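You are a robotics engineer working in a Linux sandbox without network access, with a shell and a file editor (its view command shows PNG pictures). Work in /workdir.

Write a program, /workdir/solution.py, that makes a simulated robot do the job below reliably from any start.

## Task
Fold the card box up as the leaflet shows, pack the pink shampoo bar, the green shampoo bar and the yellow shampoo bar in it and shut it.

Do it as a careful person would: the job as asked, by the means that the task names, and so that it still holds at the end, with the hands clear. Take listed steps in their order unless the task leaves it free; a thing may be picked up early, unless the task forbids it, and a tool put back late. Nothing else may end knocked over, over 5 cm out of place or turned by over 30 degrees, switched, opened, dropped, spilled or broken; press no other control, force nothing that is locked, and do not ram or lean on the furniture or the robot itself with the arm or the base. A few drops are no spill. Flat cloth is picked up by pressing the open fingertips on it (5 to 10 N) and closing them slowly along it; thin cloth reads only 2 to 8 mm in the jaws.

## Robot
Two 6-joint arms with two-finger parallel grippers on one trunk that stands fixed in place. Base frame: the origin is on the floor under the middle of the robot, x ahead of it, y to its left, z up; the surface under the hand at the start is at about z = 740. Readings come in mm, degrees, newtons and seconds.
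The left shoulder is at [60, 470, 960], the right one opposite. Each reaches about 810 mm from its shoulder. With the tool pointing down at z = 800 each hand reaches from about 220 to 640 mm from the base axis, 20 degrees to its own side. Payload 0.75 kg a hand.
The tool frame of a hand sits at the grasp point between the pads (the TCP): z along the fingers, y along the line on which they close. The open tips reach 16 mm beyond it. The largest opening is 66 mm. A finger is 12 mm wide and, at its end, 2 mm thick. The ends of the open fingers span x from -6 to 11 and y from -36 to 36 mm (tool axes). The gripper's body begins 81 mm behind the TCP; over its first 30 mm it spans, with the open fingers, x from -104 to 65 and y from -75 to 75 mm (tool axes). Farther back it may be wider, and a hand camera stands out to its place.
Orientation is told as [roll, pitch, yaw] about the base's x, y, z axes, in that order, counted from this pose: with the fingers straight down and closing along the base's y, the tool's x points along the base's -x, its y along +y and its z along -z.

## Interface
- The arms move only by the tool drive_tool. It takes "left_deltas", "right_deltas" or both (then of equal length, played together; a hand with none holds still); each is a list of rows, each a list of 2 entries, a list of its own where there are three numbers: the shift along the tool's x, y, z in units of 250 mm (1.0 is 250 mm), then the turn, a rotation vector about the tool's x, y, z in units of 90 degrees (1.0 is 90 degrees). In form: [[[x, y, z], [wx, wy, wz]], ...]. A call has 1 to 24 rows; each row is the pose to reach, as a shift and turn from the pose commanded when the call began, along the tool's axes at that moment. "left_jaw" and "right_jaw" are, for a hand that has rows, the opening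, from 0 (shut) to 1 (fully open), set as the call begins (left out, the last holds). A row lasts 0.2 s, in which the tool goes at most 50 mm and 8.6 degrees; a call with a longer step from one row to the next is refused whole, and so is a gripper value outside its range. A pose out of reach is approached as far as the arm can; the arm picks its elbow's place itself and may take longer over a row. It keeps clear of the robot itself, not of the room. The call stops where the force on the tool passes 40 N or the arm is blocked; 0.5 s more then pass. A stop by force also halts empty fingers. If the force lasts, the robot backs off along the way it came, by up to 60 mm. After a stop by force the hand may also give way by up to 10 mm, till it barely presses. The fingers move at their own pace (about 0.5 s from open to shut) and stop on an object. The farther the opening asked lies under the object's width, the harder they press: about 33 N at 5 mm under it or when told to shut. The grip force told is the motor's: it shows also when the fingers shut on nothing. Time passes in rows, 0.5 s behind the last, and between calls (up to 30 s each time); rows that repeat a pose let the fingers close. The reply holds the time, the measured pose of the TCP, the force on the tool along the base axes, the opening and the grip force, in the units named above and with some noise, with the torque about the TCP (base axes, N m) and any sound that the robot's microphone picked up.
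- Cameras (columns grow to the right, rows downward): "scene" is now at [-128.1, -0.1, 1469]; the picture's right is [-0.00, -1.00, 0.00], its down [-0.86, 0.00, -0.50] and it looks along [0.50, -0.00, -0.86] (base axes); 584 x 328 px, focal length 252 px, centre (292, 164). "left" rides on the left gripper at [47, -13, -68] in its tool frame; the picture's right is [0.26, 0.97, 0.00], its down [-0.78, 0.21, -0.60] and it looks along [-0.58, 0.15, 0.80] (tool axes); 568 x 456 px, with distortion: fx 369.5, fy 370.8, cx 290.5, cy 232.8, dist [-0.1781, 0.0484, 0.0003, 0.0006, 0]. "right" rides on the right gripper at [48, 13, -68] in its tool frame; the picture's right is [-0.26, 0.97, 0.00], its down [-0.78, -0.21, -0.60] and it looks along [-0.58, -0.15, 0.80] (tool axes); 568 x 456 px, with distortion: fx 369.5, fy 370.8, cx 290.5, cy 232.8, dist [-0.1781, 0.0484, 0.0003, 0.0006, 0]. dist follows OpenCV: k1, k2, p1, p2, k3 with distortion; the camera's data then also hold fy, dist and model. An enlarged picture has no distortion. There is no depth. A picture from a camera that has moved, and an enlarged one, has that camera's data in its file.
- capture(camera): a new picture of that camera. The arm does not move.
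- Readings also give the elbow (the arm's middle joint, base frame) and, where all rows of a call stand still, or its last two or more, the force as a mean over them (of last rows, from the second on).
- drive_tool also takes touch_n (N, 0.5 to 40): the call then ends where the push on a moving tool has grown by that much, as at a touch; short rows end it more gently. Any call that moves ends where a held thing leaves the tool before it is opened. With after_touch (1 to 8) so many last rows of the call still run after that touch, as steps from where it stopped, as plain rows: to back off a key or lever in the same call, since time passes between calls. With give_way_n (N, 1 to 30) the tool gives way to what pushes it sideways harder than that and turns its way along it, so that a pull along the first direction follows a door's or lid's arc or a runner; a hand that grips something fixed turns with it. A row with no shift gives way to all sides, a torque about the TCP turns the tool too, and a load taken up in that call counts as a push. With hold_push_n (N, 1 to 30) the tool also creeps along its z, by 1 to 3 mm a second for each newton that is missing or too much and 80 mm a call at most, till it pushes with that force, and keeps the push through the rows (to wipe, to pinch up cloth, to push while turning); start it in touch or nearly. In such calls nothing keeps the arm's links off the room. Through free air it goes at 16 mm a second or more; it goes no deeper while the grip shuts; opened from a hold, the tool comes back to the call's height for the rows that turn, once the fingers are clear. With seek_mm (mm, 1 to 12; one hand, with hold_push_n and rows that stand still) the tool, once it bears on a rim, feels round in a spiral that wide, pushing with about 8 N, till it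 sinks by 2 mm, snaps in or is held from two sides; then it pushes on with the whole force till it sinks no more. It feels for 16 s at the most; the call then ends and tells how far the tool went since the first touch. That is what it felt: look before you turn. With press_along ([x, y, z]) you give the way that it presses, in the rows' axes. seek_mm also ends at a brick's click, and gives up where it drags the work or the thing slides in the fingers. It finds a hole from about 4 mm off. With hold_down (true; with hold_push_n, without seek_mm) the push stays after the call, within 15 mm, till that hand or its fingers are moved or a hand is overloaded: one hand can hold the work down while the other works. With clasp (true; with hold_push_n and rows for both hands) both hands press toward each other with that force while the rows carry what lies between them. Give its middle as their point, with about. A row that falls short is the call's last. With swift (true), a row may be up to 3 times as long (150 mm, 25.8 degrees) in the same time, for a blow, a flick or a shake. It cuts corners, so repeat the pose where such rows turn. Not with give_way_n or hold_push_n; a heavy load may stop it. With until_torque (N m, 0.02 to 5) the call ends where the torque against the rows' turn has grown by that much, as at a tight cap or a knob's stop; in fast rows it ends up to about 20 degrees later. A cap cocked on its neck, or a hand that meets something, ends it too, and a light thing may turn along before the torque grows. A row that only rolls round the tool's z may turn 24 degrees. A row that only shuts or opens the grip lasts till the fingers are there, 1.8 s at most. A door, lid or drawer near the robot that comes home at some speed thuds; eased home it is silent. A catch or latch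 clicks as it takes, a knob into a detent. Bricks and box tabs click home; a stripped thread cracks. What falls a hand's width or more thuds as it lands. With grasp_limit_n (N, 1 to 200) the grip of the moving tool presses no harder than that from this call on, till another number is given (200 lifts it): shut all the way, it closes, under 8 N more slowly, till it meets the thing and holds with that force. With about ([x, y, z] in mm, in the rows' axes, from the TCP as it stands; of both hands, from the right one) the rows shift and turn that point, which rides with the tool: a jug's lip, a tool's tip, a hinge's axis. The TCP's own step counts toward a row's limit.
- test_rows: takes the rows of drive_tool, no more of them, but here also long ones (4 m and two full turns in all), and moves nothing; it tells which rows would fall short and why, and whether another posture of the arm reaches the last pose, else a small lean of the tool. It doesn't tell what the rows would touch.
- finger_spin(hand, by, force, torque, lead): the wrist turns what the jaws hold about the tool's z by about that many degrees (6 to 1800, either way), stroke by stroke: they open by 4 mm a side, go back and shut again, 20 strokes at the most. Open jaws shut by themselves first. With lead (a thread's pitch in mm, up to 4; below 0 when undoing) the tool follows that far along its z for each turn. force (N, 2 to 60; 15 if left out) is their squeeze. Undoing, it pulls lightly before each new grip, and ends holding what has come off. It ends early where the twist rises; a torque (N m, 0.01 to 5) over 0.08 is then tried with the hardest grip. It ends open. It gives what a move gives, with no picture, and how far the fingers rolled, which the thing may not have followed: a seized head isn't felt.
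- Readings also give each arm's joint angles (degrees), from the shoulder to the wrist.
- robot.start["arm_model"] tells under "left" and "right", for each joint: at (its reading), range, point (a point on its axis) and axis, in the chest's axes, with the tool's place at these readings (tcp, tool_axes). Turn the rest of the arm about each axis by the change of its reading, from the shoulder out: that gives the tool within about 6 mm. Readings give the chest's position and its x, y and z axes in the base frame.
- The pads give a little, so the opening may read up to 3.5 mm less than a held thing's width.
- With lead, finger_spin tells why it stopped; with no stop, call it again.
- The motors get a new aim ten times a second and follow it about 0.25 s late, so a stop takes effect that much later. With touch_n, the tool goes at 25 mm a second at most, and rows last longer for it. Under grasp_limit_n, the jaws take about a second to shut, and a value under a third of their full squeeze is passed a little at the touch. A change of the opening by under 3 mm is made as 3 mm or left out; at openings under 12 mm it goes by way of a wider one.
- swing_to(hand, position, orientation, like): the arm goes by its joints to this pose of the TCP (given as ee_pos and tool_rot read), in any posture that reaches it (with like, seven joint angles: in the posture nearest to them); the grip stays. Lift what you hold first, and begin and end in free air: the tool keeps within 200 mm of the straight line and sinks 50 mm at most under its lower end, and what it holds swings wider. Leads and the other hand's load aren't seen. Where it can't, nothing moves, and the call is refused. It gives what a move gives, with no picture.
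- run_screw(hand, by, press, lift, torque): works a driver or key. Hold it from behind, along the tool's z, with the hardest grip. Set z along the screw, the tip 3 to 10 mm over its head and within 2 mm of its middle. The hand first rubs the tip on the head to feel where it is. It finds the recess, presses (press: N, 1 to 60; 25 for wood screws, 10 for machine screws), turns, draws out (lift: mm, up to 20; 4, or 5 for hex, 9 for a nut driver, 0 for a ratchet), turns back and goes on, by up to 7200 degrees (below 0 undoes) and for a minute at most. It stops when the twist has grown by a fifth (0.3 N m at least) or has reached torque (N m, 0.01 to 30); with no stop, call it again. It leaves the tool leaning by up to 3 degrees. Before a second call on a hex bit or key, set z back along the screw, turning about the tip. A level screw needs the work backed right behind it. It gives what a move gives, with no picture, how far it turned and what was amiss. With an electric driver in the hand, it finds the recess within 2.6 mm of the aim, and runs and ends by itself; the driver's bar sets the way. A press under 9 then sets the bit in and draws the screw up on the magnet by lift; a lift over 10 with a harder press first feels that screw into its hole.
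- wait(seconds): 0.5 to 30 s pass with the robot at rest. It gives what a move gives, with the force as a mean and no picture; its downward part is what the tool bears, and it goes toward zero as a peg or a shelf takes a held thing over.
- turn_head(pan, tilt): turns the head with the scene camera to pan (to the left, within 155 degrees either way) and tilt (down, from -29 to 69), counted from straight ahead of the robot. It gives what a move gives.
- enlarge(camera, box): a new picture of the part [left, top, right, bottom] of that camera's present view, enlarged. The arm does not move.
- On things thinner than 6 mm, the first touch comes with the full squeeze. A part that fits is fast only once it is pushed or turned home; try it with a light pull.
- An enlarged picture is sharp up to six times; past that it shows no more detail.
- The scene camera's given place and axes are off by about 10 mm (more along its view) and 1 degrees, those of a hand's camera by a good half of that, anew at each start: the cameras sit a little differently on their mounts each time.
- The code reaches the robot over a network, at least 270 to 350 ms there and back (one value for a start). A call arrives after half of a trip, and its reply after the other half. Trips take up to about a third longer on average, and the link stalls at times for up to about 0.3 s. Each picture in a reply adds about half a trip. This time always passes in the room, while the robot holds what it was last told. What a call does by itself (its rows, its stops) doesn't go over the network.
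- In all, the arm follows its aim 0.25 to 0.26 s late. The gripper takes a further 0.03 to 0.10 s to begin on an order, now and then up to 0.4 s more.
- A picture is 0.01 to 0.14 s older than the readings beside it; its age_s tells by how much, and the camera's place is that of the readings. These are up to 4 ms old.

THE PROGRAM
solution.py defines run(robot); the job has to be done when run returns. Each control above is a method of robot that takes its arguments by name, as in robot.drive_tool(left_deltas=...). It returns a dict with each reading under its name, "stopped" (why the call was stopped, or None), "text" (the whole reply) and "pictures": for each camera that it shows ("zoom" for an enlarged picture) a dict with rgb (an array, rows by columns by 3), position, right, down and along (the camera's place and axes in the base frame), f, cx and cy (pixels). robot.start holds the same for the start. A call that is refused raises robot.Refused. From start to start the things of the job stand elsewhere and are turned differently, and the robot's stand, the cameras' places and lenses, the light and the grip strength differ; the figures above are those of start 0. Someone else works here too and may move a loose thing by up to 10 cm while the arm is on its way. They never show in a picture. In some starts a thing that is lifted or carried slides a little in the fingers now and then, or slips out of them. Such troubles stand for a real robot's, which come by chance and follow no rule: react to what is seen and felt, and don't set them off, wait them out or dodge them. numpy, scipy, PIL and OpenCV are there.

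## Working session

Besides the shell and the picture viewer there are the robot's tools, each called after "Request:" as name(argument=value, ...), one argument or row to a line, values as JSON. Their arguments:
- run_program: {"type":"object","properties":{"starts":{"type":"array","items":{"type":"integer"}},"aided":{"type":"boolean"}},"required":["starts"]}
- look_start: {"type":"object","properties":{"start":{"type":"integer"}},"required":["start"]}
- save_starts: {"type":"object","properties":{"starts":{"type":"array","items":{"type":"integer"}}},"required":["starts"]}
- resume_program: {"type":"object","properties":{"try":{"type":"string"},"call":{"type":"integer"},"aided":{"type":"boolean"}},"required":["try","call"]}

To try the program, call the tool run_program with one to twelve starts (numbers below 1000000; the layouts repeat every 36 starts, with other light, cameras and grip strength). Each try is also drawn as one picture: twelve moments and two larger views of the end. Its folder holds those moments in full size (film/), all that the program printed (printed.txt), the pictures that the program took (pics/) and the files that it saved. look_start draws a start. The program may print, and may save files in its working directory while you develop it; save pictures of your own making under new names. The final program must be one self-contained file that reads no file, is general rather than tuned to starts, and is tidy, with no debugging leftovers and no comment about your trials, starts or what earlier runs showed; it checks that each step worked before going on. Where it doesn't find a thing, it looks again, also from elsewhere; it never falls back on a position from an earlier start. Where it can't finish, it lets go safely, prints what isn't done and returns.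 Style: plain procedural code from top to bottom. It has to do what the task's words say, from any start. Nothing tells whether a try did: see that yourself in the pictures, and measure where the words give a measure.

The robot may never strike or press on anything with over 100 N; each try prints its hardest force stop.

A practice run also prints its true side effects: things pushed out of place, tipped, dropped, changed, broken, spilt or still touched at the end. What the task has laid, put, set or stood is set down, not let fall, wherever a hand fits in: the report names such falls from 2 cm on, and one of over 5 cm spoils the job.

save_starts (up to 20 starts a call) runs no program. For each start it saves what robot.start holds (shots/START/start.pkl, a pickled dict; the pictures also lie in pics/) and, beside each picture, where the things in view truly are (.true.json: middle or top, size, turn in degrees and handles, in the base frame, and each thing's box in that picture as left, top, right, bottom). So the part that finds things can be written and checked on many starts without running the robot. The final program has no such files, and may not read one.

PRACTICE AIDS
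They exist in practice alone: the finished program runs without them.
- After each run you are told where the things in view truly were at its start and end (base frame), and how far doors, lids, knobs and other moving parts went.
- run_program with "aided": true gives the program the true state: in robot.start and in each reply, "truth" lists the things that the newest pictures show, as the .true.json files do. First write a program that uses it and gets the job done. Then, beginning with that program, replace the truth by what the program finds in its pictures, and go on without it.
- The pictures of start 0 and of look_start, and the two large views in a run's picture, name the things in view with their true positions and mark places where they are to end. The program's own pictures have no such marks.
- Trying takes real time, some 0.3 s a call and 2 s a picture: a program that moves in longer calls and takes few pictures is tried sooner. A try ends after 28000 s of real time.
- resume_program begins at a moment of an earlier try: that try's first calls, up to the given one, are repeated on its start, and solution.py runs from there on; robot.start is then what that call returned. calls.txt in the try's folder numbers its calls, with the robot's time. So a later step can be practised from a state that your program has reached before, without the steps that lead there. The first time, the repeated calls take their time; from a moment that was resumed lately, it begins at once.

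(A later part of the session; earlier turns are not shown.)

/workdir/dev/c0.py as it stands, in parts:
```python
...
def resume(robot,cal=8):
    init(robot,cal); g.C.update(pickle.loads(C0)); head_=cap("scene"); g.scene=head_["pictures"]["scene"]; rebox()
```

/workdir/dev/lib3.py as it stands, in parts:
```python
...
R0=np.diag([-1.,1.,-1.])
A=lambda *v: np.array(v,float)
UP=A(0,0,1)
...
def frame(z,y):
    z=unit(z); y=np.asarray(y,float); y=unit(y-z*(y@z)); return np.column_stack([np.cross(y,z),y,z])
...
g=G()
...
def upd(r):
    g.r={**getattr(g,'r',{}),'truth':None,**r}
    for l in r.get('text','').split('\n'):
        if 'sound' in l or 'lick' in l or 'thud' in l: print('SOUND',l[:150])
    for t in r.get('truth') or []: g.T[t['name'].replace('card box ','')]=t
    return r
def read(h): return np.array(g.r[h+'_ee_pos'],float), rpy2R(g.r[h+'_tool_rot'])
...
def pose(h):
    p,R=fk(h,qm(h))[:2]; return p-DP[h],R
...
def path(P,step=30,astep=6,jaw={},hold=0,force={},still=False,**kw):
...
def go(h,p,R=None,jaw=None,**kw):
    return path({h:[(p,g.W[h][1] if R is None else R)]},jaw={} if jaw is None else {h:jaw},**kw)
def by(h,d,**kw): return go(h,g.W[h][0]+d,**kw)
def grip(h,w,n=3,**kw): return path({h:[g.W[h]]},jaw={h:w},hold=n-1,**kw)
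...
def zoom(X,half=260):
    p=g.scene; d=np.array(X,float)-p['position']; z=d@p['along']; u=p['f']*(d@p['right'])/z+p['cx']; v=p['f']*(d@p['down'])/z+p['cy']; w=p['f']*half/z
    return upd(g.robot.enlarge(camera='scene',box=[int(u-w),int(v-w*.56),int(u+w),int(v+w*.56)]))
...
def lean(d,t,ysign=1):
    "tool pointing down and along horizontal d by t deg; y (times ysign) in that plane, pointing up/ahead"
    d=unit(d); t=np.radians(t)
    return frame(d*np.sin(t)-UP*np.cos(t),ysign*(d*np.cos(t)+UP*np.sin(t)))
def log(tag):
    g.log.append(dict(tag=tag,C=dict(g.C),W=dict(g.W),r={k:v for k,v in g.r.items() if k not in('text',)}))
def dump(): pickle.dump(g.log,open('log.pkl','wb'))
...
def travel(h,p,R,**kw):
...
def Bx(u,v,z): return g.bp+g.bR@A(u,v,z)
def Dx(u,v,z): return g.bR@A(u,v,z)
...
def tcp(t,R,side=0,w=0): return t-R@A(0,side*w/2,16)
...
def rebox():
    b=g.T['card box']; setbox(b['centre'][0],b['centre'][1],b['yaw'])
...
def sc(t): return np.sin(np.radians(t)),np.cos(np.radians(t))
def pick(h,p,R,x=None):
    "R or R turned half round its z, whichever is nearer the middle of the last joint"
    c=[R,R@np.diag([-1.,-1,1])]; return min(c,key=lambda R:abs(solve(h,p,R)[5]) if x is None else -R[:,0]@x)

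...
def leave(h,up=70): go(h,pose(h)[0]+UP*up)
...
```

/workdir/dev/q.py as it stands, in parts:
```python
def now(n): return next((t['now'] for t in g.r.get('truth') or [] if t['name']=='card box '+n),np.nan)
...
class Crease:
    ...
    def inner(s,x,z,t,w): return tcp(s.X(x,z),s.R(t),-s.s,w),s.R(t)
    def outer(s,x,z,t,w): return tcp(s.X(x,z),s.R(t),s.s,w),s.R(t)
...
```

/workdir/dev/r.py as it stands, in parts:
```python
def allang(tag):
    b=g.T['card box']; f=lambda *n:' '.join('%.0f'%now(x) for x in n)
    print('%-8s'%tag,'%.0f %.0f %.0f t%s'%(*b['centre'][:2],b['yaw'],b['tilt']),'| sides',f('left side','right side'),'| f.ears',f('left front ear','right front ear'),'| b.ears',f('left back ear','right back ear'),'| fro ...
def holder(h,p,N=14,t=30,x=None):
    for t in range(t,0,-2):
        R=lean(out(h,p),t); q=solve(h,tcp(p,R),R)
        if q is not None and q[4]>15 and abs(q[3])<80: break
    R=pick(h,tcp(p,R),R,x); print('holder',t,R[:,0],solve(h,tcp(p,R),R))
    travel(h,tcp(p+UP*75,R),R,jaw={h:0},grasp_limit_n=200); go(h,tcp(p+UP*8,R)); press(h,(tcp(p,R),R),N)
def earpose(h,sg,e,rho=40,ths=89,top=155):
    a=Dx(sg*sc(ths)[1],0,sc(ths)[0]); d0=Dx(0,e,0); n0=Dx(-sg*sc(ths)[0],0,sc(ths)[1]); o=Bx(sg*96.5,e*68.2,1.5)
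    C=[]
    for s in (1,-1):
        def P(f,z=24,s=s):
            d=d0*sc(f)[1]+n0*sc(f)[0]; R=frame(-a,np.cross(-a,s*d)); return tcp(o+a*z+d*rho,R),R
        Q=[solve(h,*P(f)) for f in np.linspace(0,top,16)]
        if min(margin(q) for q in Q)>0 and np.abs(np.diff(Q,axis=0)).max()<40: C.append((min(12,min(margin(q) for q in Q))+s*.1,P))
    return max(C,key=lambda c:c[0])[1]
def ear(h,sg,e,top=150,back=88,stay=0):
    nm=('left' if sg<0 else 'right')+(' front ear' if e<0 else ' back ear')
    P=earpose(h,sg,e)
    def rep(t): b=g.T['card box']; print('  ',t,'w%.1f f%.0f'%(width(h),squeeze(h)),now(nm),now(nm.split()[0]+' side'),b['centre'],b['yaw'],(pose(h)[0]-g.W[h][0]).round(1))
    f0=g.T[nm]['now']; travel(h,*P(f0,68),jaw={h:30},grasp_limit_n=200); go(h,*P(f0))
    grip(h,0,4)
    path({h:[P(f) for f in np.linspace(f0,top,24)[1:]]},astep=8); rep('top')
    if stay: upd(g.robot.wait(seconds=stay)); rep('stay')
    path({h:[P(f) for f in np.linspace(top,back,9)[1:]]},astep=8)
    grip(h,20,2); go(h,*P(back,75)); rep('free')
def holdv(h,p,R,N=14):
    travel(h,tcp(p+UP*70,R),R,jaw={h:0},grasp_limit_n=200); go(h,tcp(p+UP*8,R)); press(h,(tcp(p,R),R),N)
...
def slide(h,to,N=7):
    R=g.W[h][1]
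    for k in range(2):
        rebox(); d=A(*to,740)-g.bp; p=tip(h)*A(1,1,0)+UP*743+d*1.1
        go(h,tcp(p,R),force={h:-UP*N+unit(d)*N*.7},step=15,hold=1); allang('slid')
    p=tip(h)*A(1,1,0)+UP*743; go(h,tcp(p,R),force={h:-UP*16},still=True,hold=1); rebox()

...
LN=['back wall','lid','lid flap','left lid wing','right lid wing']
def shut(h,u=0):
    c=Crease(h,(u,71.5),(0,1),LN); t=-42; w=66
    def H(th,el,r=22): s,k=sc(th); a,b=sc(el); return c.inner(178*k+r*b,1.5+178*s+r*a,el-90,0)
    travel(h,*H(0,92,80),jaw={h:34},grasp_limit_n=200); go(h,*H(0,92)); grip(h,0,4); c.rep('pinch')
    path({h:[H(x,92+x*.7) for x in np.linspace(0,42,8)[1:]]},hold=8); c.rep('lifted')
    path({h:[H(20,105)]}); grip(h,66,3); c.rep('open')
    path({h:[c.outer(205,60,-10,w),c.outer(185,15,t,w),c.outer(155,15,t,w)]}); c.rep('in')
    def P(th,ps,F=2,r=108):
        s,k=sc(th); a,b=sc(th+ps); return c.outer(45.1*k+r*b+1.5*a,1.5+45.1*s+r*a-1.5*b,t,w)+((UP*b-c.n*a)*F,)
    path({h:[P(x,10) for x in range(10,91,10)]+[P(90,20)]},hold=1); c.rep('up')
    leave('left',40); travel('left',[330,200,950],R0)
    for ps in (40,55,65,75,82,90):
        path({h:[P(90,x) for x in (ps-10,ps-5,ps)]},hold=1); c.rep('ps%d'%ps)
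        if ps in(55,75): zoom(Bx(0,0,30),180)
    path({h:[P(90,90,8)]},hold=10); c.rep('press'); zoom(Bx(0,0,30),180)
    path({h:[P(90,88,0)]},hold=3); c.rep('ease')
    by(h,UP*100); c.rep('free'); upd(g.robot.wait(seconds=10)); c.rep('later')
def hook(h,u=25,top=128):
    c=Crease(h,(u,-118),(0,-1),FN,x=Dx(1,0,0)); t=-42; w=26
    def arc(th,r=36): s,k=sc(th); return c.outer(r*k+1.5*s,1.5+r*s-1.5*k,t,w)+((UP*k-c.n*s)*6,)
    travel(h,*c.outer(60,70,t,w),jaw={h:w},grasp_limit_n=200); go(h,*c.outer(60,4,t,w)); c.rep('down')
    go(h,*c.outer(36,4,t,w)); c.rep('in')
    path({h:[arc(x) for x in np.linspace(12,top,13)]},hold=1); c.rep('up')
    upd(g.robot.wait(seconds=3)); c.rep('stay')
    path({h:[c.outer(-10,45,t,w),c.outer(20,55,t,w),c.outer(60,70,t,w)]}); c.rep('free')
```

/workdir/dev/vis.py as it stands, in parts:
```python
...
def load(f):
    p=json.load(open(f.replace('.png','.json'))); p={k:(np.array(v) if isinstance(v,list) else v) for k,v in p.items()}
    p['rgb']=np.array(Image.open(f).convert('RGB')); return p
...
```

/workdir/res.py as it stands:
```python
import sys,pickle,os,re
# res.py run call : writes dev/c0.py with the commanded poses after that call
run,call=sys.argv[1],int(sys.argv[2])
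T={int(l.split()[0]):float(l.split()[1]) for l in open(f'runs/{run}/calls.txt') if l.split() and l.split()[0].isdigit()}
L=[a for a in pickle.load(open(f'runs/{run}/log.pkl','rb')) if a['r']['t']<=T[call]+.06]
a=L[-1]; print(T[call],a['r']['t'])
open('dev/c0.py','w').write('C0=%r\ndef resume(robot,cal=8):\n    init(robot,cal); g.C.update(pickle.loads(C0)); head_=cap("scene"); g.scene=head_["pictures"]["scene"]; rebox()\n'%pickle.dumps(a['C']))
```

View /workdir/runs/070_start8/film.png

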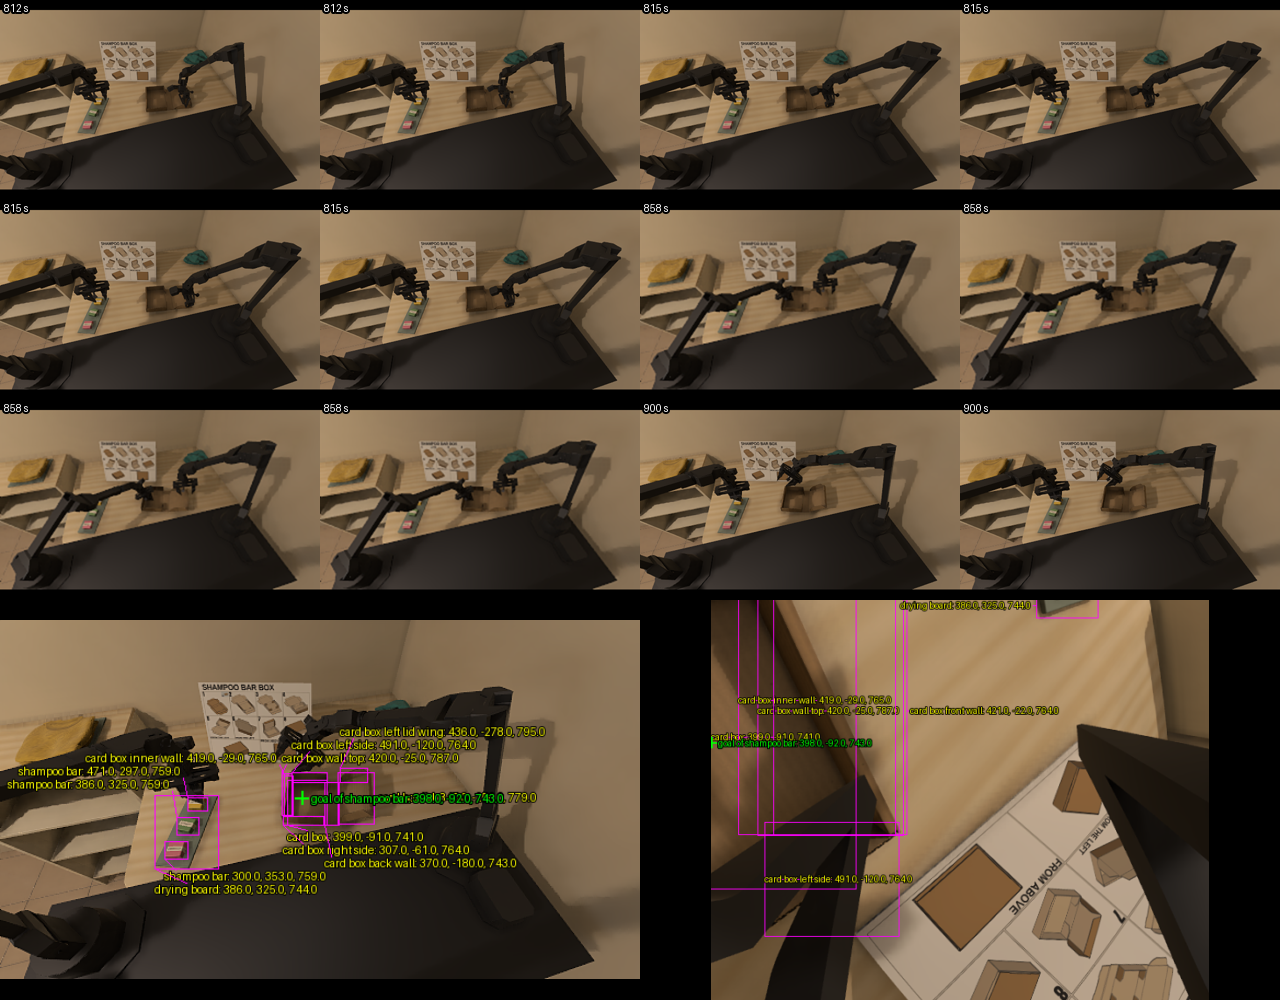

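```bash
cd /workdir
cat > dev/e30.py <<'E'
def clamp(h,u=0):
    R=pick(h,Bx(u,-68,60),frame(-UP,Dx(0,1,0)),Dx(1,0,0))
    travel(h,tcp(Bx(u,-68,85),R),R,jaw={h:36},grasp_limit_n=200); go(h,tcp(Bx(u,-68,22),R)); grip(h,0,4)
    go(h,*g.W[h],force={h:-UP*8},still=True)
def run(robot):
    resume(robot); h='right'
    try:
        rebox(); R=lean(Dx(0,-1,0),10); R=pick(h,Bx(0,25,20),R)
        holdv(h,Bx(0,20,3),R,8); slide(h,(350,-90)); leave(h,80); allang('moved')
        travel('right',*earpose('right',-1,1)(80,95))
        clamp('left'); rebox(); allang('clamp')
        ear('right',-1,1,152,stay=3); allang('ear'); rebox()
        shut(h); zoom(Bx(0,0,30),180); allang('free')
    finally: dump()
E
sed -i "s/    leave('left',40); travel('left',\[330,200,950\],R0)/    assert now('back wall')>60; grip('left',30); leave('left',50); travel('left',[330,200,950],R0)/" dev/r.py
cat dev/lib3.py dev/q.py dev/r.py dev/c0.py dev/e30.py > solution.py
```

```text
(no output)
```

Request:
resume_program(
  try="068_start8",
  call=342,
  aided=true,
)

```text
start 8: the program crashed; ended at 876 s after 29 calls; force stops 0; side effects: bar box front is still touched; bar box inner is still touched; bar box lid is still touched; picture: runs/071_start8/film.png
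truly, at the start (base frame, mm): card box middle [400.0, 9.0, 741.0], turned 172.0 degrees; shampoo bar middle [300.0, 353.0, 759.0], turned -102.0 degrees; card box inside top [400.0, 7.0, 743.0], turned 172.0 degrees; shampoo bar middle [386.0, 325.0, 759.0], turned -116.0 degrees; shampoo bar middle [471.0, 297.0, 759.0], turned -105.0 degrees; card box right side middle [282.0, 26.0, 741.0], turned to 0.0 degrees (shut 90.0, open 0.0); card box right back ear middle [269.0, -66.0, 741.0], turned to 0.0 degrees (shut 90.0, open 0.0); card box right front ear middle [297.0, 122.0, 741.0], turned to -0.0 degrees (shut 90.0, open 0.0); drying board middle [386.0, 325.0, 744.0], turned -108.0 degrees; card box back wall middle [387.0, -84.0, 741.0], turned to -0.0 degrees (shut 90.0, open 0.0); card box front wall middle [414.0, 102.0, 741.0], turned to -0.0 degrees (shut 90.0, open 0.0); card box right lid wing middle [265.0, -159.0, 741.0], turned to 0.0 degrees (shut 90.0, open 0.0); card box wall top middle [418.0, 128.0, 741.0], turned to -0.0 degrees (shut 90.0, open 0.0); card box inner wall middle [422.0, 153.0, 741.0], turned to 0.0 degrees (shut 90.0, open 0.0); card box lid middle [374.0, -172.0, 741.0], turned to 0.0 degrees (shut 90.0, open 0.0); card box left side middle [518.0, -8.0, 741.0], turned to 0.0 degrees (shut 90.0, open 0.0)
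truly, at the end (base frame, mm): card box middle [358.0, -88.0, 743.0], turned 174.0 degrees; shampoo bar middle [300.0, 353.0, 759.0], turned -102.0 degrees; card box inside top [358.0, -90.0, 745.0], turned 174.0 degrees; shampoo bar middle [386.0, 325.0, 759.0], turned -116.0 degrees; shampoo bar middle [471.0, 297.0, 759.0], turned -105.0 degrees; card box wall top middle [365.0, -20.0, 787.0], turned to 84.2 degrees (shut 90.0, open 0.0); card box lid flap middle [357.0, -100.0, 913.0], turned to 83.4 degrees (shut 90.0, open 0.0); card box lid middle [353.0, -138.0, 853.0], turned to 15.7 degrees (shut 90.0, open 0.0); card box right side middle [262.0, -78.0, 766.0], turned to 89.0 degrees (shut 90.0, open 0.0); card box right lid wing middle [266.0, -112.0, 851.0], turned to 97.2 degrees (shut 90.0, open 0.0); card box back wall middle [351.0, -159.0, 767.0], turned to 90.6 degrees (shut 90.0, open 0.0); drying board middle [386.0, 325.0, 744.0], turned -108.0 degrees; box leaflet middle [729.0, 24.0, 873.0], turned -105.0 degrees
truly, parts that move: card box right side turns from 90 (shut) to 0 (open) degrees: 0 at the start, 0 to 89 on the way, 89 at the end; card box right back ear turns from 90 (shut) to 0 (open) degrees: 0 at the start, 0 to 90.1 on the way, 90.1 at the end; card box right front ear turns from 90 (shut) to 0 (open) degrees: -0 at the start, -0 to 90 on the way, 89.7 at the end; card box back wall turns from 90 (shut) to 0 (open) degrees: -0 at the start, -0.3 to 90.6 on the way, 90.6 at the end; card box front wall turns from 90 (shut) to 0 (open) degrees: -0 at the start, -0 to -0 on the way, -0 at the end; card box right lid wing turns from 90 (shut) to 0 (open) degrees: 0 at the start, 0 to 97.3 on the way, 97.2 at the end; card box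 wall top turns from 90 (shut) to 0 (open) degrees: -0 at the start, -0 to 84.2 on the way, 84.2 at the end; card box inner wall turns from 90 (shut) to 0 (open) degrees: 0 at the start, 0 to 98.5 on the way, 96.4 at the end
slid     345 -90 175 t0 | sides 89 89 | f.ears nan 90 | b.ears 78 86 | front nan 81 98 | lid 0 -0 nan 88 97
slid     357 -90 174 t0 | sides 89 89 | f.ears nan 90 | b.ears 78 86 | front nan 81 98 | lid 0 -0 nan 88 97
moved    356 -92 174 t0 | sides 89 89 | f.ears nan 90 | b.ears 78 86 | front nan 81 98 | lid -0 0 nan 88 97
clamp    356 -90 174 t0 | sides 89 89 | f.ears nan 90 | b.ears 78 86 | front nan 82 98 | lid 0 -0 99 88 nan
   top w2.4 f32 146.4 88.5 [358.0, -89.0, 741.0] 174.0 [ 1.4 -5.9 -4.5]
   stay w2.4 f33 146.6 88.4 [359.0, -88.0, 742.0] 174.0 [ 1.9 -5.4 -4.5]
   free w19.8 f0 84.2 88.7 [358.0, -89.0, 742.0] 174.0 [ 5.8  0.  -2.4]
ear      358 -89 174 t0 | sides 89 89 | f.ears nan 90 | b.ears 84 86 | front nan 83 98 | lid -0 0 99 88 nan
pinch  w1.8 f33 [177.3  20.5 179.1  20.6   2.1] F4 358 -89 174  [nan, -0.0, 92.0, 87.8, 97.2]
lifted w1.8 f33 [124.2 136.7 125.7 137.6  31.9] F0 358 -89 174 2 [nan, 13.2, 78.3, 87.8, 97.2]
open   w66.0 f0 [130.5  75.7 194.3  92.6  14.8] F-3 358 -89 174  [nan, -1.2, 83.4, 87.8, 97.2]
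in     w66.0 f0 [108.   56.8 157.2  12.7 -41.9] F4 358 -88 174  [10.0, -0.0, 83.4, 87.8, 97.2]
STOP short [('right', array([ 361., -117.,  921.]), array([ 356., -111.,  923.]))]
Traceback (most recent call last):
  File "solution.py", line 411, in run
    shut(h); zoom(Bx(0,0,30),180); allang('free')
    ~~~~^^^
  File "solution.py", line 380, in shut
    path({h:[P(x,10) for x in range(10,91,10)]+[P(90,20)]},hold=1); c.rep('up')
    ~~~~^^^^^^^^^^^^^^^^^^^^^^^^^^^^^^^^^^^^^^^^^^^^^^^^^^^^^^^^^^
  File "solution.py", line 110, in path
    raise Stop
<run_path>.Stop
```

```bash
cd /workdir; tail -2 runs/071_start8/calls.txt; N=$(tail -1 runs/071_start8/calls.txt | cut -d' ' -f1); python3 res.py 071_start8 $N
cat > dev/e31.py <<'E'
def run(robot):
    resume(robot); h='right'
    try:
        g.C[h]=(read(h)[0]+UP*4,read(h)[1])
        p=pose('left')[0]; go('left',p,jaw=30,hold=2); go('left',p+A(0,70,60)); travel('left',[330,200,950],R0); rebox()
        c=Crease(h,(0,71.5),(0,1),LN); t=-42; w=66; c.rep('up')
        def P(th,ps,F=2,r=108):
            s,k=sc(th); a,b=sc(th+ps); return c.outer(45.1*k+r*b+1.5*a,1.5+45.1*s+r*a-1.5*b,t,w)+((UP*b-c.n*a)*F,)
        for ps in (30,40,55,65,75,82,90):
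            path({h:[P(90,x) for x in (ps-10,ps-5,ps)]},hold=1); c.rep('ps%d'%ps)
            if ps in(55,75): zoom(Bx(0,0,30),180)
        path({h:[P(90,90,8)]},hold=10); c.rep('press'); zoom(Bx(0,0,30),180)
        path({h:[P(90,88,0)]},hold=3); c.rep('ease')
        by(h,UP*100); c.rep('free'); upd(g.robot.wait(seconds=10)); c.rep('later')
        zoom(Bx(0,0,30),180); allang('free')
    finally: dump()
E
cat dev/lib3.py dev/q.py dev/r.py dev/c0.py dev/e31.py > solution.py; echo $N
```

```text
370 873.2 s drive_tool
371 876.3 s drive_tool
876.3 876.3
371
```

Request:
resume_program(
  try="071_start8",
  call=371,
  aided=true,
)

```text
start 8: the program crashed; ended at 878 s after 2 calls; force stops 0; side effects: bar box front is still touched; bar box lid is still touched; bar box flap is still touched; picture: runs/072_start8/film.png
truly, at the start (base frame, mm): card box middle [400.0, 9.0, 741.0], turned 172.0 degrees; shampoo bar middle [300.0, 353.0, 759.0], turned -102.0 degrees; card box inside top [400.0, 7.0, 743.0], turned 172.0 degrees; shampoo bar middle [386.0, 325.0, 759.0], turned -116.0 degrees; shampoo bar middle [471.0, 297.0, 759.0], turned -105.0 degrees; card box right side middle [282.0, 26.0, 741.0], turned to 0.0 degrees (shut 90.0, open 0.0); card box right back ear middle [269.0, -66.0, 741.0], turned to 0.0 degrees (shut 90.0, open 0.0); card box right front ear middle [297.0, 122.0, 741.0], turned to -0.0 degrees (shut 90.0, open 0.0); drying board middle [386.0, 325.0, 744.0], turned -108.0 degrees; card box back wall middle [387.0, -84.0, 741.0], turned to -0.0 degrees (shut 90.0, open 0.0); card box front wall middle [414.0, 102.0, 741.0], turned to -0.0 degrees (shut 90.0, open 0.0); card box right lid wing middle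 [265.0, -159.0, 741.0], turned to 0.0 degrees (shut 90.0, open 0.0); card box wall top middle [418.0, 128.0, 741.0], turned to -0.0 degrees (shut 90.0, open 0.0); card box inner wall middle [422.0, 153.0, 741.0], turned to 0.0 degrees (shut 90.0, open 0.0); card box lid middle [374.0, -172.0, 741.0], turned to 0.0 degrees (shut 90.0, open 0.0); card box left side middle [518.0, -8.0, 741.0], turned to 0.0 degrees (shut 90.0, open 0.0)
truly, at the end (base frame, mm): card box middle [359.0, -78.0, 751.0], turned 175.0 degrees; shampoo bar middle [300.0, 353.0, 759.0], turned -102.0 degrees; card box inside top [359.0, -79.0, 753.0], turned 175.0 degrees; shampoo bar middle [386.0, 325.0, 759.0], turned -116.0 degrees; shampoo bar middle [471.0, 297.0, 759.0], turned -105.0 degrees; card box inner wall middle [366.0, -11.0, 766.0], turned to 94.9 degrees (shut 90.0, open 0.0); card box lid flap middle [357.0, -98.0, 933.0], turned to 83.4 degrees (shut 90.0, open 0.0); card box wall top middle [366.0, -4.0, 787.0], turned to 84.1 degrees (shut 90.0, open 0.0); card box lid middle [354.0, -130.0, 871.0], turned to 8.0 degrees (shut 90.0, open 0.0); card box right side middle [263.0, -66.0, 773.0], turned to 89.0 degrees (shut 90.0, open 0.0); card box right lid wing middle [267.0, -105.0, 870.0], turned to 97.2 degrees (shut 90.0, open 0.0); card box back wall middle [353.0, -147.0, 783.0], turned to 86.9 degrees (shut 90.0, open 0.0); drying board middle [386.0, 325.0, 744.0], turned -108.0 degrees; box leaflet middle [729.0, 24.0, 873.0], turned -105.0 degrees
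truly, parts that move: card box right side turns from 90 (shut) to 0 (open) degrees: 0 at the start, 0 to 89 on the way, 89 at the end; card box right back ear turns from 90 (shut) to 0 (open) degrees: 0 at the start, 0 to 90.1 on the way, 89.3 at the end; card box right front ear turns from 90 (shut) to 0 (open) degrees: -0 at the start, -0 to 90 on the way, 89.6 at the end; card box back wall turns from 90 (shut) to 0 (open) degrees: -0 at the start, -0.3 to 90.6 on the way, 86.9 at the end; card box front wall turns from 90 (shut) to 0 (open) degrees: -0 at the start, -0 to -0 on the way, -0 at the end; card box right lid wing turns from 90 (shut) to 0 (open) degrees: 0 at the start, 0 to 97.3 on the way, 97.2 at the end; card box wall top turns from 90 (shut) to 0 (open) degrees: -0 at the start, -0 to 84.2 on the way, 84.1 at the end; card box inner wall turns from 90 (shut) to 0 (open) degrees: 0 at the start, 0 to 98.5 on the way, 94.9 at the end
STOP short [('left', array([364., -18., 768.]), array([366., -21., 776.]))]
Traceback (most recent call last):
  File "solution.py", line 403, in run
    p=pose('left')[0]; go('left',p,jaw=30,hold=2); go('left',p+A(0,70,60)); travel('left',[330,200,950],R0); rebox()
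                       ~~^^^^^^^^^^^^^^^^^^^^^^^^
  File "solution.py", line 114, in go
    return path({h:[(p,g.W[h][1] if R is None else R)]},jaw={} if jaw is None else {h:jaw},**kw)
  File "solution.py", line 110, in path
    raise Stop
<run_path>.Stop
```

```bash
cd /workdir
sed -n '/^35[0-9]\|^36[0-9]/p' runs/071_start8/calls.txt | tr '\n' ';'
python3 - <<'E'
import pickle
for a in pickle.load(open('/workdir/runs/071_start8/log.pkl','rb')): print(a['r']['t'],list(a['r'].get('right_ee_pos')),a['r']['right_width'],end=' | ')
E
```

```text
350 828.8 s drive_tool;351 830.3 s drive_tool;352 833.2 s drive_tool;353 834.7 s drive_tool;354 836.5 s drive_tool;355 837.6 s drive_tool;356 839.2 s drive_tool;357 840.4 s drive_tool;358 842.3 s drive_tool;359 847.8 s drive_tool;360 851.6 s wait;361 854.6 s drive_tool;362 855.9 s drive_tool;363 857.4 s drive_tool;364 859.7 s drive_tool;365 860.9 s drive_tool;366 862.7 s drive_tool;367 866.6 s drive_tool;368 868.1 s drive_tool;369 870.0 s drive_tool;819.2 [399.1, -130.1, 824.1] 0.0 | 820.6 [395.7, -129.3, 762.9] 0.0 | 822.9 [395.9, -128.1, 756.1] 0.0 | 824.7 [342.8, -105.3, 756.7] 0.0 | 825.9 [354.7, -106.2, 756.5] 0.0 | 827.1 [355.1, -106.1, 756.3] 0.0 | 828.8 [360.0, -105.8, 835.3] 0.0 | 830.3 [416.3, -168.7, 848.5] 0.0 | 833.2 [417.0, -168.9, 848.5] 0.0 | 834.7 [417.2, -168.8, 848.6] 0.0 | 836.5 [417.4, -168.7, 848.6] 0.0 | 837.6 [417.5, -168.7, 848.6] 0.0 | 839.2 [415.0, -169.9, 820.6] 30.0 | 840.4 [413.4, -170.8, 776.6] 30.0 | 842.3 [412.1, -169.2, 775.2] 1.8 | 847.8 [434.0, -132.4, 775.3] 2.4 | 854.6 [413.6, -161.4, 776.0] 1.8 | 855.9 [411.6, -161.6, 775.8] 19.8 | 857.4 [415.8, -161.1, 829.5] 19.8 | 859.7 [344.8, -331.6, 838.3] 33.8 | 860.9 [340.2, -332.9, 777.6] 33.8 | 862.7 [340.1, -333.2, 776.7] 1.8 | 866.6 [355.4, -271.5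, 894.9] 1.8 | 868.1 [349.5, -314.0, 842.8] 1.8 | 870.0 [347.7, -314.4, 842.3] 66.0 | 873.2 [332.4, -297.1, 782.9] 66.0 | 876.3 [356.2, -111.0, 915.8] 66.0 | 
```

```bash
cd /workdir; python3 res.py 071_start8 363
python3 - <<'E'
s=open('/workdir/dev/r.py').read()
i=s.index('def shut('); j=s.index('def hook(')
s=s[:i]+'''def shut(h,u=0,el=98):
    c=Crease(h,(u,71.5),(0,1),LN); t=-42; w=66
    def H(th,el,r=22): s,k=sc(th); a,b=sc(el); return c.inner(178*k+r*b,1.5+178*s+r*a,el-90,0)
    travel(h,*H(0,el,80),jaw={h:34},grasp_limit_n=200); go(h,*H(0,el)); grip(h,0,4); c.rep('pinch')
    path({h:[H(x,el+x) for x in np.linspace(0,36,8)[1:]]},hold=8); c.rep('lifted')
    path({h:[H(14,el+14)]}); grip(h,66,3); c.rep('open')
    path({h:[c.outer(205,60,-10,w),c.outer(185,15,t,w),c.outer(155,15,t,w)]}); c.rep('in')
    def P(th,ps,F=2,r=108):
        s,k=sc(th); a,b=sc(th+ps); return c.outer(45.1*k+r*b+1.5*a,1.5+45.1*s+r*a-1.5*b,t,w)+((UP*b-c.n*a)*F,)
    path({h:[P(x,10) for x in range(10,91,10)]+[P(90,20,r=104)]},hold=1); c.rep('up')
    path({h:[P(90,30,r=98),P(90,40,r=92)]},hold=1); c.rep('40')
    go('left',pose('left')[0]+UP*12); go('left',pose('left')[0]+UP*30+Dx(0,-90,0)); travel('left',[330,200,950],R0)
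    for ps in (55,65,75,82,90):
        path({h:[P(90,x,r=90) for x in (ps-10,ps-5,ps)]},hold=1); c.rep('ps%d'%ps)
        if ps in(55,75): zoom(Bx(0,0,30),180)
    path({h:[P(90,90,8,90)]},hold=10); c.rep('press'); zoom(Bx(0,0,30),180)
    path({h:[P(90,88,0,90)]},hold=3); c.rep('ease')
    by(h,UP*100); c.rep('free'); upd(g.robot.wait(seconds=10)); c.rep('later')
'''+s[j:]
open('/workdir/dev/r.py','w').write(s)
E
cat > dev/e31.py <<'E'
def run(robot):
    resume(robot); h='right'
    try:
        travel(h,Bx(0,230,130),g.W[h][1])
        grip('left',30); leave('left',55); rebox()
        holdv('left',Bx(0,-67,48),lean(Dx(0,1,0),40,-1),12); rebox(); allang('held')
        shut(h); zoom(Bx(0,0,30),180); allang('free')
    finally: dump()
E
cat dev/lib3.py dev/q.py dev/r.py dev/c0.py dev/e31.py > solution.py
```

```text
857.4 857.4
```

Request:
resume_program(
  try="071_start8",
  call=363,
  aided=true,
)

```text
start 8: the program ran to its end; ended at 922 s after 32 calls; force stops 0; side effects: none; picture: runs/073_start8/film.png
truly, at the start (base frame, mm): card box middle [400.0, 9.0, 741.0], turned 172.0 degrees; shampoo bar middle [300.0, 353.0, 759.0], turned -102.0 degrees; card box inside top [400.0, 7.0, 743.0], turned 172.0 degrees; shampoo bar middle [386.0, 325.0, 759.0], turned -116.0 degrees; shampoo bar middle [471.0, 297.0, 759.0], turned -105.0 degrees; card box right side middle [282.0, 26.0, 741.0], turned to 0.0 degrees (shut 90.0, open 0.0); card box right back ear middle [269.0, -66.0, 741.0], turned to 0.0 degrees (shut 90.0, open 0.0); card box right front ear middle [297.0, 122.0, 741.0], turned to -0.0 degrees (shut 90.0, open 0.0); drying board middle [386.0, 325.0, 744.0], turned -108.0 degrees; card box back wall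 middle [387.0, -84.0, 741.0], turned to -0.0 degrees (shut 90.0, open 0.0); card box front wall middle [414.0, 102.0, 741.0], turned to -0.0 degrees (shut 90.0, open 0.0); card box right lid wing middle [265.0, -159.0, 741.0], turned to 0.0 degrees (shut 90.0, open 0.0); card box wall top middle [418.0, 128.0, 741.0], turned to -0.0 degrees (shut 90.0, open 0.0); card box inner wall middle [422.0, 153.0, 741.0], turned to 0.0 degrees (shut 90.0, open 0.0); card box lid middle [374.0, -172.0, 741.0], turned to 0.0 degrees (shut 90.0, open 0.0); card box left side middle [518.0, -8.0, 741.0], turned to 0.0 degrees (shut 90.0, open 0.0)
truly, at the end (base frame, mm): card box middle [367.0, -83.0, 741.0], turned 175.0 degrees; shampoo bar middle [300.0, 353.0, 759.0], turned -102.0 degrees; card box inside top [367.0, -84.0, 743.0], turned 175.0 degrees; shampoo bar middle [386.0, 325.0, 759.0], turned -116.0 degrees; shampoo bar middle [471.0, 297.0, 759.0], turned -105.0 degrees; card box wall top middle [373.0, -14.0, 787.0], turned to 84.4 degrees (shut 90.0, open 0.0); card box inner wall middle [372.0, -18.0, 765.0], turned to 94.6 degrees (shut 90.0, open 0.0); card box front wall middle [373.0, -11.0, 764.0], turned to 89.4 degrees (shut 90.0, open 0.0); card box right side middle [270.0, -74.0, 764.0], turned to 89.0 degrees (shut 90.0, open 0.0); card box left side middle [463.0, -91.0, 764.0], turned to 89.0 degrees (shut 90.0, open 0.0); card box right back ear middle [289.0, -146.0, 764.0], turned to 85.8 degrees (shut 90.0, open 0.0); card box left back ear middle [432.0, -160.0, 764.0], turned to 84.2 degrees (shut 90.0, open 0.0); card box back wall middle [358.0, -177.0, 743.0], turned to 4.2 degrees (shut 90.0, open 0.0); drying board middle [386.0,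 325.0, 744.0], turned -108.0 degrees; card box lid middle [351.0, -256.0, 778.0], turned to 26.0 degrees (shut 90.0, open 0.0); card box right lid wing middle [262.0, -242.0, 794.0], turned to 97.1 degrees (shut 90.0, open 0.0)
truly, parts that move: card box right side turns from 90 (shut) to 0 (open) degrees: 0 at the start, 0 to 89 on the way, 89 at the end; card box right back ear turns from 90 (shut) to 0 (open) degrees: 0 at the start, 0 to 85.9 on the way, 85.8 at the end; card box right front ear turns from 90 (shut) to 0 (open) degrees: -0 at the start, -0 to 90.9 on the way, 89.6 at the end; card box back wall turns from 90 (shut) to 0 (open) degrees: -0 at the start, -0.3 to 23.9 on the way, 4.2 at the end; card box front wall turns from 90 (shut) to 0 (open) degrees: -0 at the start, -0 to 89.4 on the way, 89.4 at the end; card box right lid wing turns from 90 (shut) to 0 (open) degrees: 0 at the start, 0 to 97.3 on the way, 97.1 at the end; card box wall top turns from 90 (shut) to 0 (open) degrees: -0 at the start, -0 to 84.4 on the way, 84.4 at the end; card box inner wall turns from 90 (shut) to 0 (open) degrees: 0 at the start, 0 to 98.5 on the way, 94.6 at the end
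held     358 -89 174 t0 | sides 89 89 | f.ears nan 90 | b.ears nan 86 | front nan 83 96 | lid -0 0 99 88 97
pinch  w1.8 f33 [175.8  21.1 177.6  21.3   8.3] F4 358 -90 174  [-0.0, -0.0, 98.4, 87.8, 97.2]
lifted w1.8 f34 [131.6 120.  132.9 121.2  44.2] F1 359 -90 174 1 [23.9, 13.6, 95.9, 87.8, 97.2]
open   w65.7 f0 [135.   52.7 196.   77.1  21.8] F-2 359 -90 174  [5.0, -0.9, 96.8, 87.8, 97.2]
in     w66.0 f1 [123.3  51.6 173.3   8.6 -40.7] F4 364 -85 174  [5.2, -2.8, 96.8, 87.8, 97.2]
up     w65.7 f0 [-84.5 186.4 -35.7 142.5 -42. ] F0 367 -83 175  [4.1, 26.0, 96.8, 87.8, 97.1]
40     w65.7 f0 [-106.4  158.2  -57.6  114.3  -42. ] F2 367 -83 175  [4.1, 26.0, 96.8, 87.8, 97.1]
ps55   w65.7 f0 [-121.1  138.   -72.1   94.1  -41.8] F3 367 -83 175  [4.2, 26.0, 96.8, 87.8, 97.1]
ps65   w65.7 f0 [-128.9  124.8  -79.9   81.   -41.8] F3 367 -83 175  [4.2, 26.0, nan, nan, 97.1]
ps75   w65.7 f0 [-134.4  109.3  -85.3   65.7  -41.7] F3 367 -83 175  [4.2, 26.0, nan, nan, 97.1]
ps82   w65.7 f0 [-136.8   99.2  -87.7   55.6  -41.7] F4 367 -83 175  [4.2, 26.0, nan, nan, 97.1]
ps90   w65.7 f0 [-138.9   89.8  -90.3   45.7  -42.2] F4 367 -83 175  [4.2, 26.0, nan, nan, 97.1]
press  w65.7 f0 [-136.2   79.7  -86.8   36.4  -41.2] F3 367 -83 175  [4.2, 26.0, nan, nan, 97.1]
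ease   w65.7 f0 [-139.    93.6  -90.2   49.7  -42. ] F-5 367 -83 175  [4.2, 26.0, nan, 87.8, 97.1]
free   w65.7 f0 [-140.6  192.4  -91.9  148.4  -42.1] F-4 367 -83 175  [4.2, 26.0, nan, nan, 97.1]
later  w65.7 f0 [-141.5  196.4  -92.9  152.1  -42.4] F-4 367 -83 175  [4.2, 26.0, nan, nan, 97.1]
free     367 -83 175 t0 | sides 89 89 | f.ears nan 90 | b.ears 84 86 | front 89 84 95 | lid 4 26 nan nan nan
```

```bash
cd /workdir; python3 res.py 071_start8 355
sed -i 's/def P(f,z=24,s=s):/def P(f,z=37,s=s):/; s/travel(h,\*P(f0,68)/travel(h,*P(f0,78)/; s/go(h,\*P(back,75))/go(h,*P(back,80))/; s/rho=40,ths=89,top=155/rho=38,ths=89,top=165/' dev/r.py
sed -i 's/np.linspace(0,36,8)\[1:\]\]},hold=8)/np.linspace(0,42,8)[1:]]},hold=12)/; s/H(x,el+x) for/H(x,el+x*.9) for/' dev/r.py
python3 - <<'E'
s=open('/workdir/dev/r.py').read()
s=s.replace("""    path({h:[P(x,10) for x in range(10,91,10)]+[P(90,20,r=104)]},hold=1); c.rep('up')""","""    for a in (10,30,50,70): path({h:[P(a,10),P(a+10,10),P(a+20,10)]}); c.rep('b%d'%(a+20))
    path({h:[P(90,20,r=104)]},hold=1); c.rep('up'); assert now('lid')<35""")
s=s.replace("c.outer(185,15,t,w),c.outer(155,15,t,w)","c.outer(190,8,t,w),c.outer(155,8,t,w)")
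open('/workdir/dev/r.py','w').write(s)
E
cat > dev/e31.py <<'E'
def run(robot):
    resume(robot); h='right'
    try:
        ear('right',-1,1,163,stay=3,back=92); allang('ear'); rebox()
        ear('right',1,1,163,stay=3,back=92); allang('ear'); rebox()
        travel(h,Bx(0,230,130),g.W[h][1])
        grip('left',30); leave('left',55); rebox()
        holdv('left',Bx(0,-67,48),lean(Dx(0,1,0),40,-1),12); rebox(); allang('held')
        shut(h); zoom(Bx(0,0,30),180); allang('free')
    finally: dump()
E
cat dev/lib3.py dev/q.py dev/r.py dev/c0.py dev/e31.py > solution.py
```

```text
837.6 837.6
```

Request:
resume_program(
  try="071_start8",
  call=355,
  aided=true,
)

```text
start 8: the program crashed; ended at 866 s after 13 calls; force stops 0; side effects: bar box front is still touched; bar box inner is still touched; bar box right back ear is still touched; picture: runs/074_start8/film.png
truly, at the start (base frame, mm): card box middle [400.0, 9.0, 741.0], turned 172.0 degrees; shampoo bar middle [300.0, 353.0, 759.0], turned -102.0 degrees; card box inside top [400.0, 7.0, 743.0], turned 172.0 degrees; shampoo bar middle [386.0, 325.0, 759.0], turned -116.0 degrees; shampoo bar middle [471.0, 297.0, 759.0], turned -105.0 degrees; card box right side middle [282.0, 26.0, 741.0], turned to 0.0 degrees (shut 90.0, open 0.0); card box right back ear middle [269.0, -66.0, 741.0], turned to 0.0 degrees (shut 90.0, open 0.0); card box right front ear middle [297.0, 122.0, 741.0], turned to -0.0 degrees (shut 90.0, open 0.0); drying board middle [386.0, 325.0, 744.0], turned -108.0 degrees; card box back wall middle [387.0, -84.0, 741.0], turned to -0.0 degrees (shut 90.0, open 0.0); card box front wall middle [414.0, 102.0, 741.0], turned to -0.0 degrees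 (shut 90.0, open 0.0); card box right lid wing middle [265.0, -159.0, 741.0], turned to 0.0 degrees (shut 90.0, open 0.0); card box wall top middle [418.0, 128.0, 741.0], turned to -0.0 degrees (shut 90.0, open 0.0); card box inner wall middle [422.0, 153.0, 741.0], turned to 0.0 degrees (shut 90.0, open 0.0); card box lid middle [374.0, -172.0, 741.0], turned to 0.0 degrees (shut 90.0, open 0.0); card box left side middle [518.0, -8.0, 741.0], turned to 0.0 degrees (shut 90.0, open 0.0)
truly, at the end (base frame, mm): card box middle [357.0, -91.0, 742.0], turned 174.0 degrees; shampoo bar middle [300.0, 353.0, 759.0], turned -102.0 degrees; shampoo bar middle [386.0, 325.0, 759.0], turned -116.0 degrees; shampoo bar middle [471.0, 297.0, 759.0], turned -105.0 degrees; card box wall top middle [364.0, -22.0, 787.0], turned to 82.7 degrees (shut 90.0, open 0.0); card box inner wall middle [364.0, -25.0, 765.0], turned to 97.9 degrees (shut 90.0, open 0.0); card box right back ear middle [278.0, -142.0, 766.0], turned to 111.2 degrees (shut 90.0, open 0.0); card box right side middle [261.0, -81.0, 765.0], turned to 88.6 degrees (shut 90.0, open 0.0); card box back wall middle [348.0, -184.0, 743.0], turned to -0.5 degrees (shut 90.0, open 0.0); card box left side middle [454.0, -100.0, 765.0], turned to 88.8 degrees (shut 90.0, open 0.0); card box right lid wing middle [249.0, -267.0, 760.0], turned to 97.2 degrees (shut 90.0, open 0.0); card box lid middle [339.0, -273.0, 744.0], turned to -0.0 degrees (shut 90.0, open 0.0); card box left lid wing middle [431.0, -285.0, 760.0], turned to 87.8 degrees (shut 90.0, open 0.0); card box lid flap middle [333.0, -336.0, 762.0], turned to 98.8 degrees (shut 90.0, open 0.0); drying board middle [386.0, 325.0, 744.0], turned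 -108.0 degrees; box leaflet middle [729.0, 24.0, 873.0], turned -105.0 degrees
truly, parts that move: card box right side turns from 90 (shut) to 0 (open) degrees: 0 at the start, 0 to 88.9 on the way, 88.6 at the end; card box right back ear turns from 90 (shut) to 0 (open) degrees: 0 at the start, 0 to 111.2 on the way, 111.2 at the end; card box right front ear turns from 90 (shut) to 0 (open) degrees: -0 at the start, -0 to 89.6 on the way, 89.6 at the end; card box back wall turns from 90 (shut) to 0 (open) degrees: -0 at the start, -0.5 to 0.1 on the way, -0.5 at the end; card box front wall turns from 90 (shut) to 0 (open) degrees: -0 at the start, -0 to -0 on the way, -0 at the end; card box right lid wing turns from 90 (shut) to 0 (open) degrees: 0 at the start, 0 to 97.3 on the way, 97.2 at the end; card box wall top turns from 90 (shut) to 0 (open) degrees: -0 at the start, -0 to 82.7 on the way, 82.7 at the end; card box inner wall turns from 90 (shut) to 0 (open) degrees: 0 at the start, 0 to 98.5 on the way, 97.9 at the end
   top w1.9 f34 160.4 88.8 [358.0, -90.0, 742.0] 175.0 [ 1.3 -4.6 -3.2]
   stay w1.9 f32 160.4 88.7 [358.0, -90.0, 742.0] 175.0 [ 1.9 -4.1 -3.4]
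   free w19.8 f0 92.0 88.7 [357.0, -90.0, 742.0] 174.0 [ 5.4  0.1 -3.2]
ear      357 -90 174 t0 | sides 89 89 | f.ears nan 90 | b.ears 92 86 | front nan 82 98 | lid -0 -0 99 88 nan
STOP short [('right', array([ 294., -137.,  794.]), array([ 268., -113.,  795.]))]
Traceback (most recent call last):
  File "solution.py", line 405, in run
    ear('right',1,1,163,stay=3,back=92); allang('ear'); rebox()
    ~~~^^^^^^^^^^^^^^^^^^^^^^^^^^^^^^^^
  File "solution.py", line 319, in ear
    path({h:[P(f) for f in np.linspace(f0,top,24)[1:]]},astep=8); rep('top')
    ~~~~^^^^^^^^^^^^^^^^^^^^^^^^^^^^^^^^^^^^^^^^^^^^^^^^^^^^^^^^
  File "solution.py", line 110, in path
    raise Stop
<run_path>.Stop
```

```bash
cd /workdir; tail -13 runs/074_start8/calls.txt | tr '\n' ';'
sed -i "/ear('right',/d" dev/e31.py; python3 res.py 074_start8 364; cat dev/lib3.py dev/q.py dev/r.py dev/c0.py dev/e31.py > solution.py
```

```text
356 837.9 s capture;357 839.2 s drive_tool;358 840.4 s drive_tool;359 842.3 s drive_tool;360 847.8 s drive_tool;361 851.6 s wait;362 855.6 s drive_tool;363 857.0 s drive_tool;364 858.3 s drive_tool;365 860.0 s drive_tool;366 861.2 s drive_tool;367 863.0 s drive_tool;368 865.7 s drive_tool;858.3 858.3
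```

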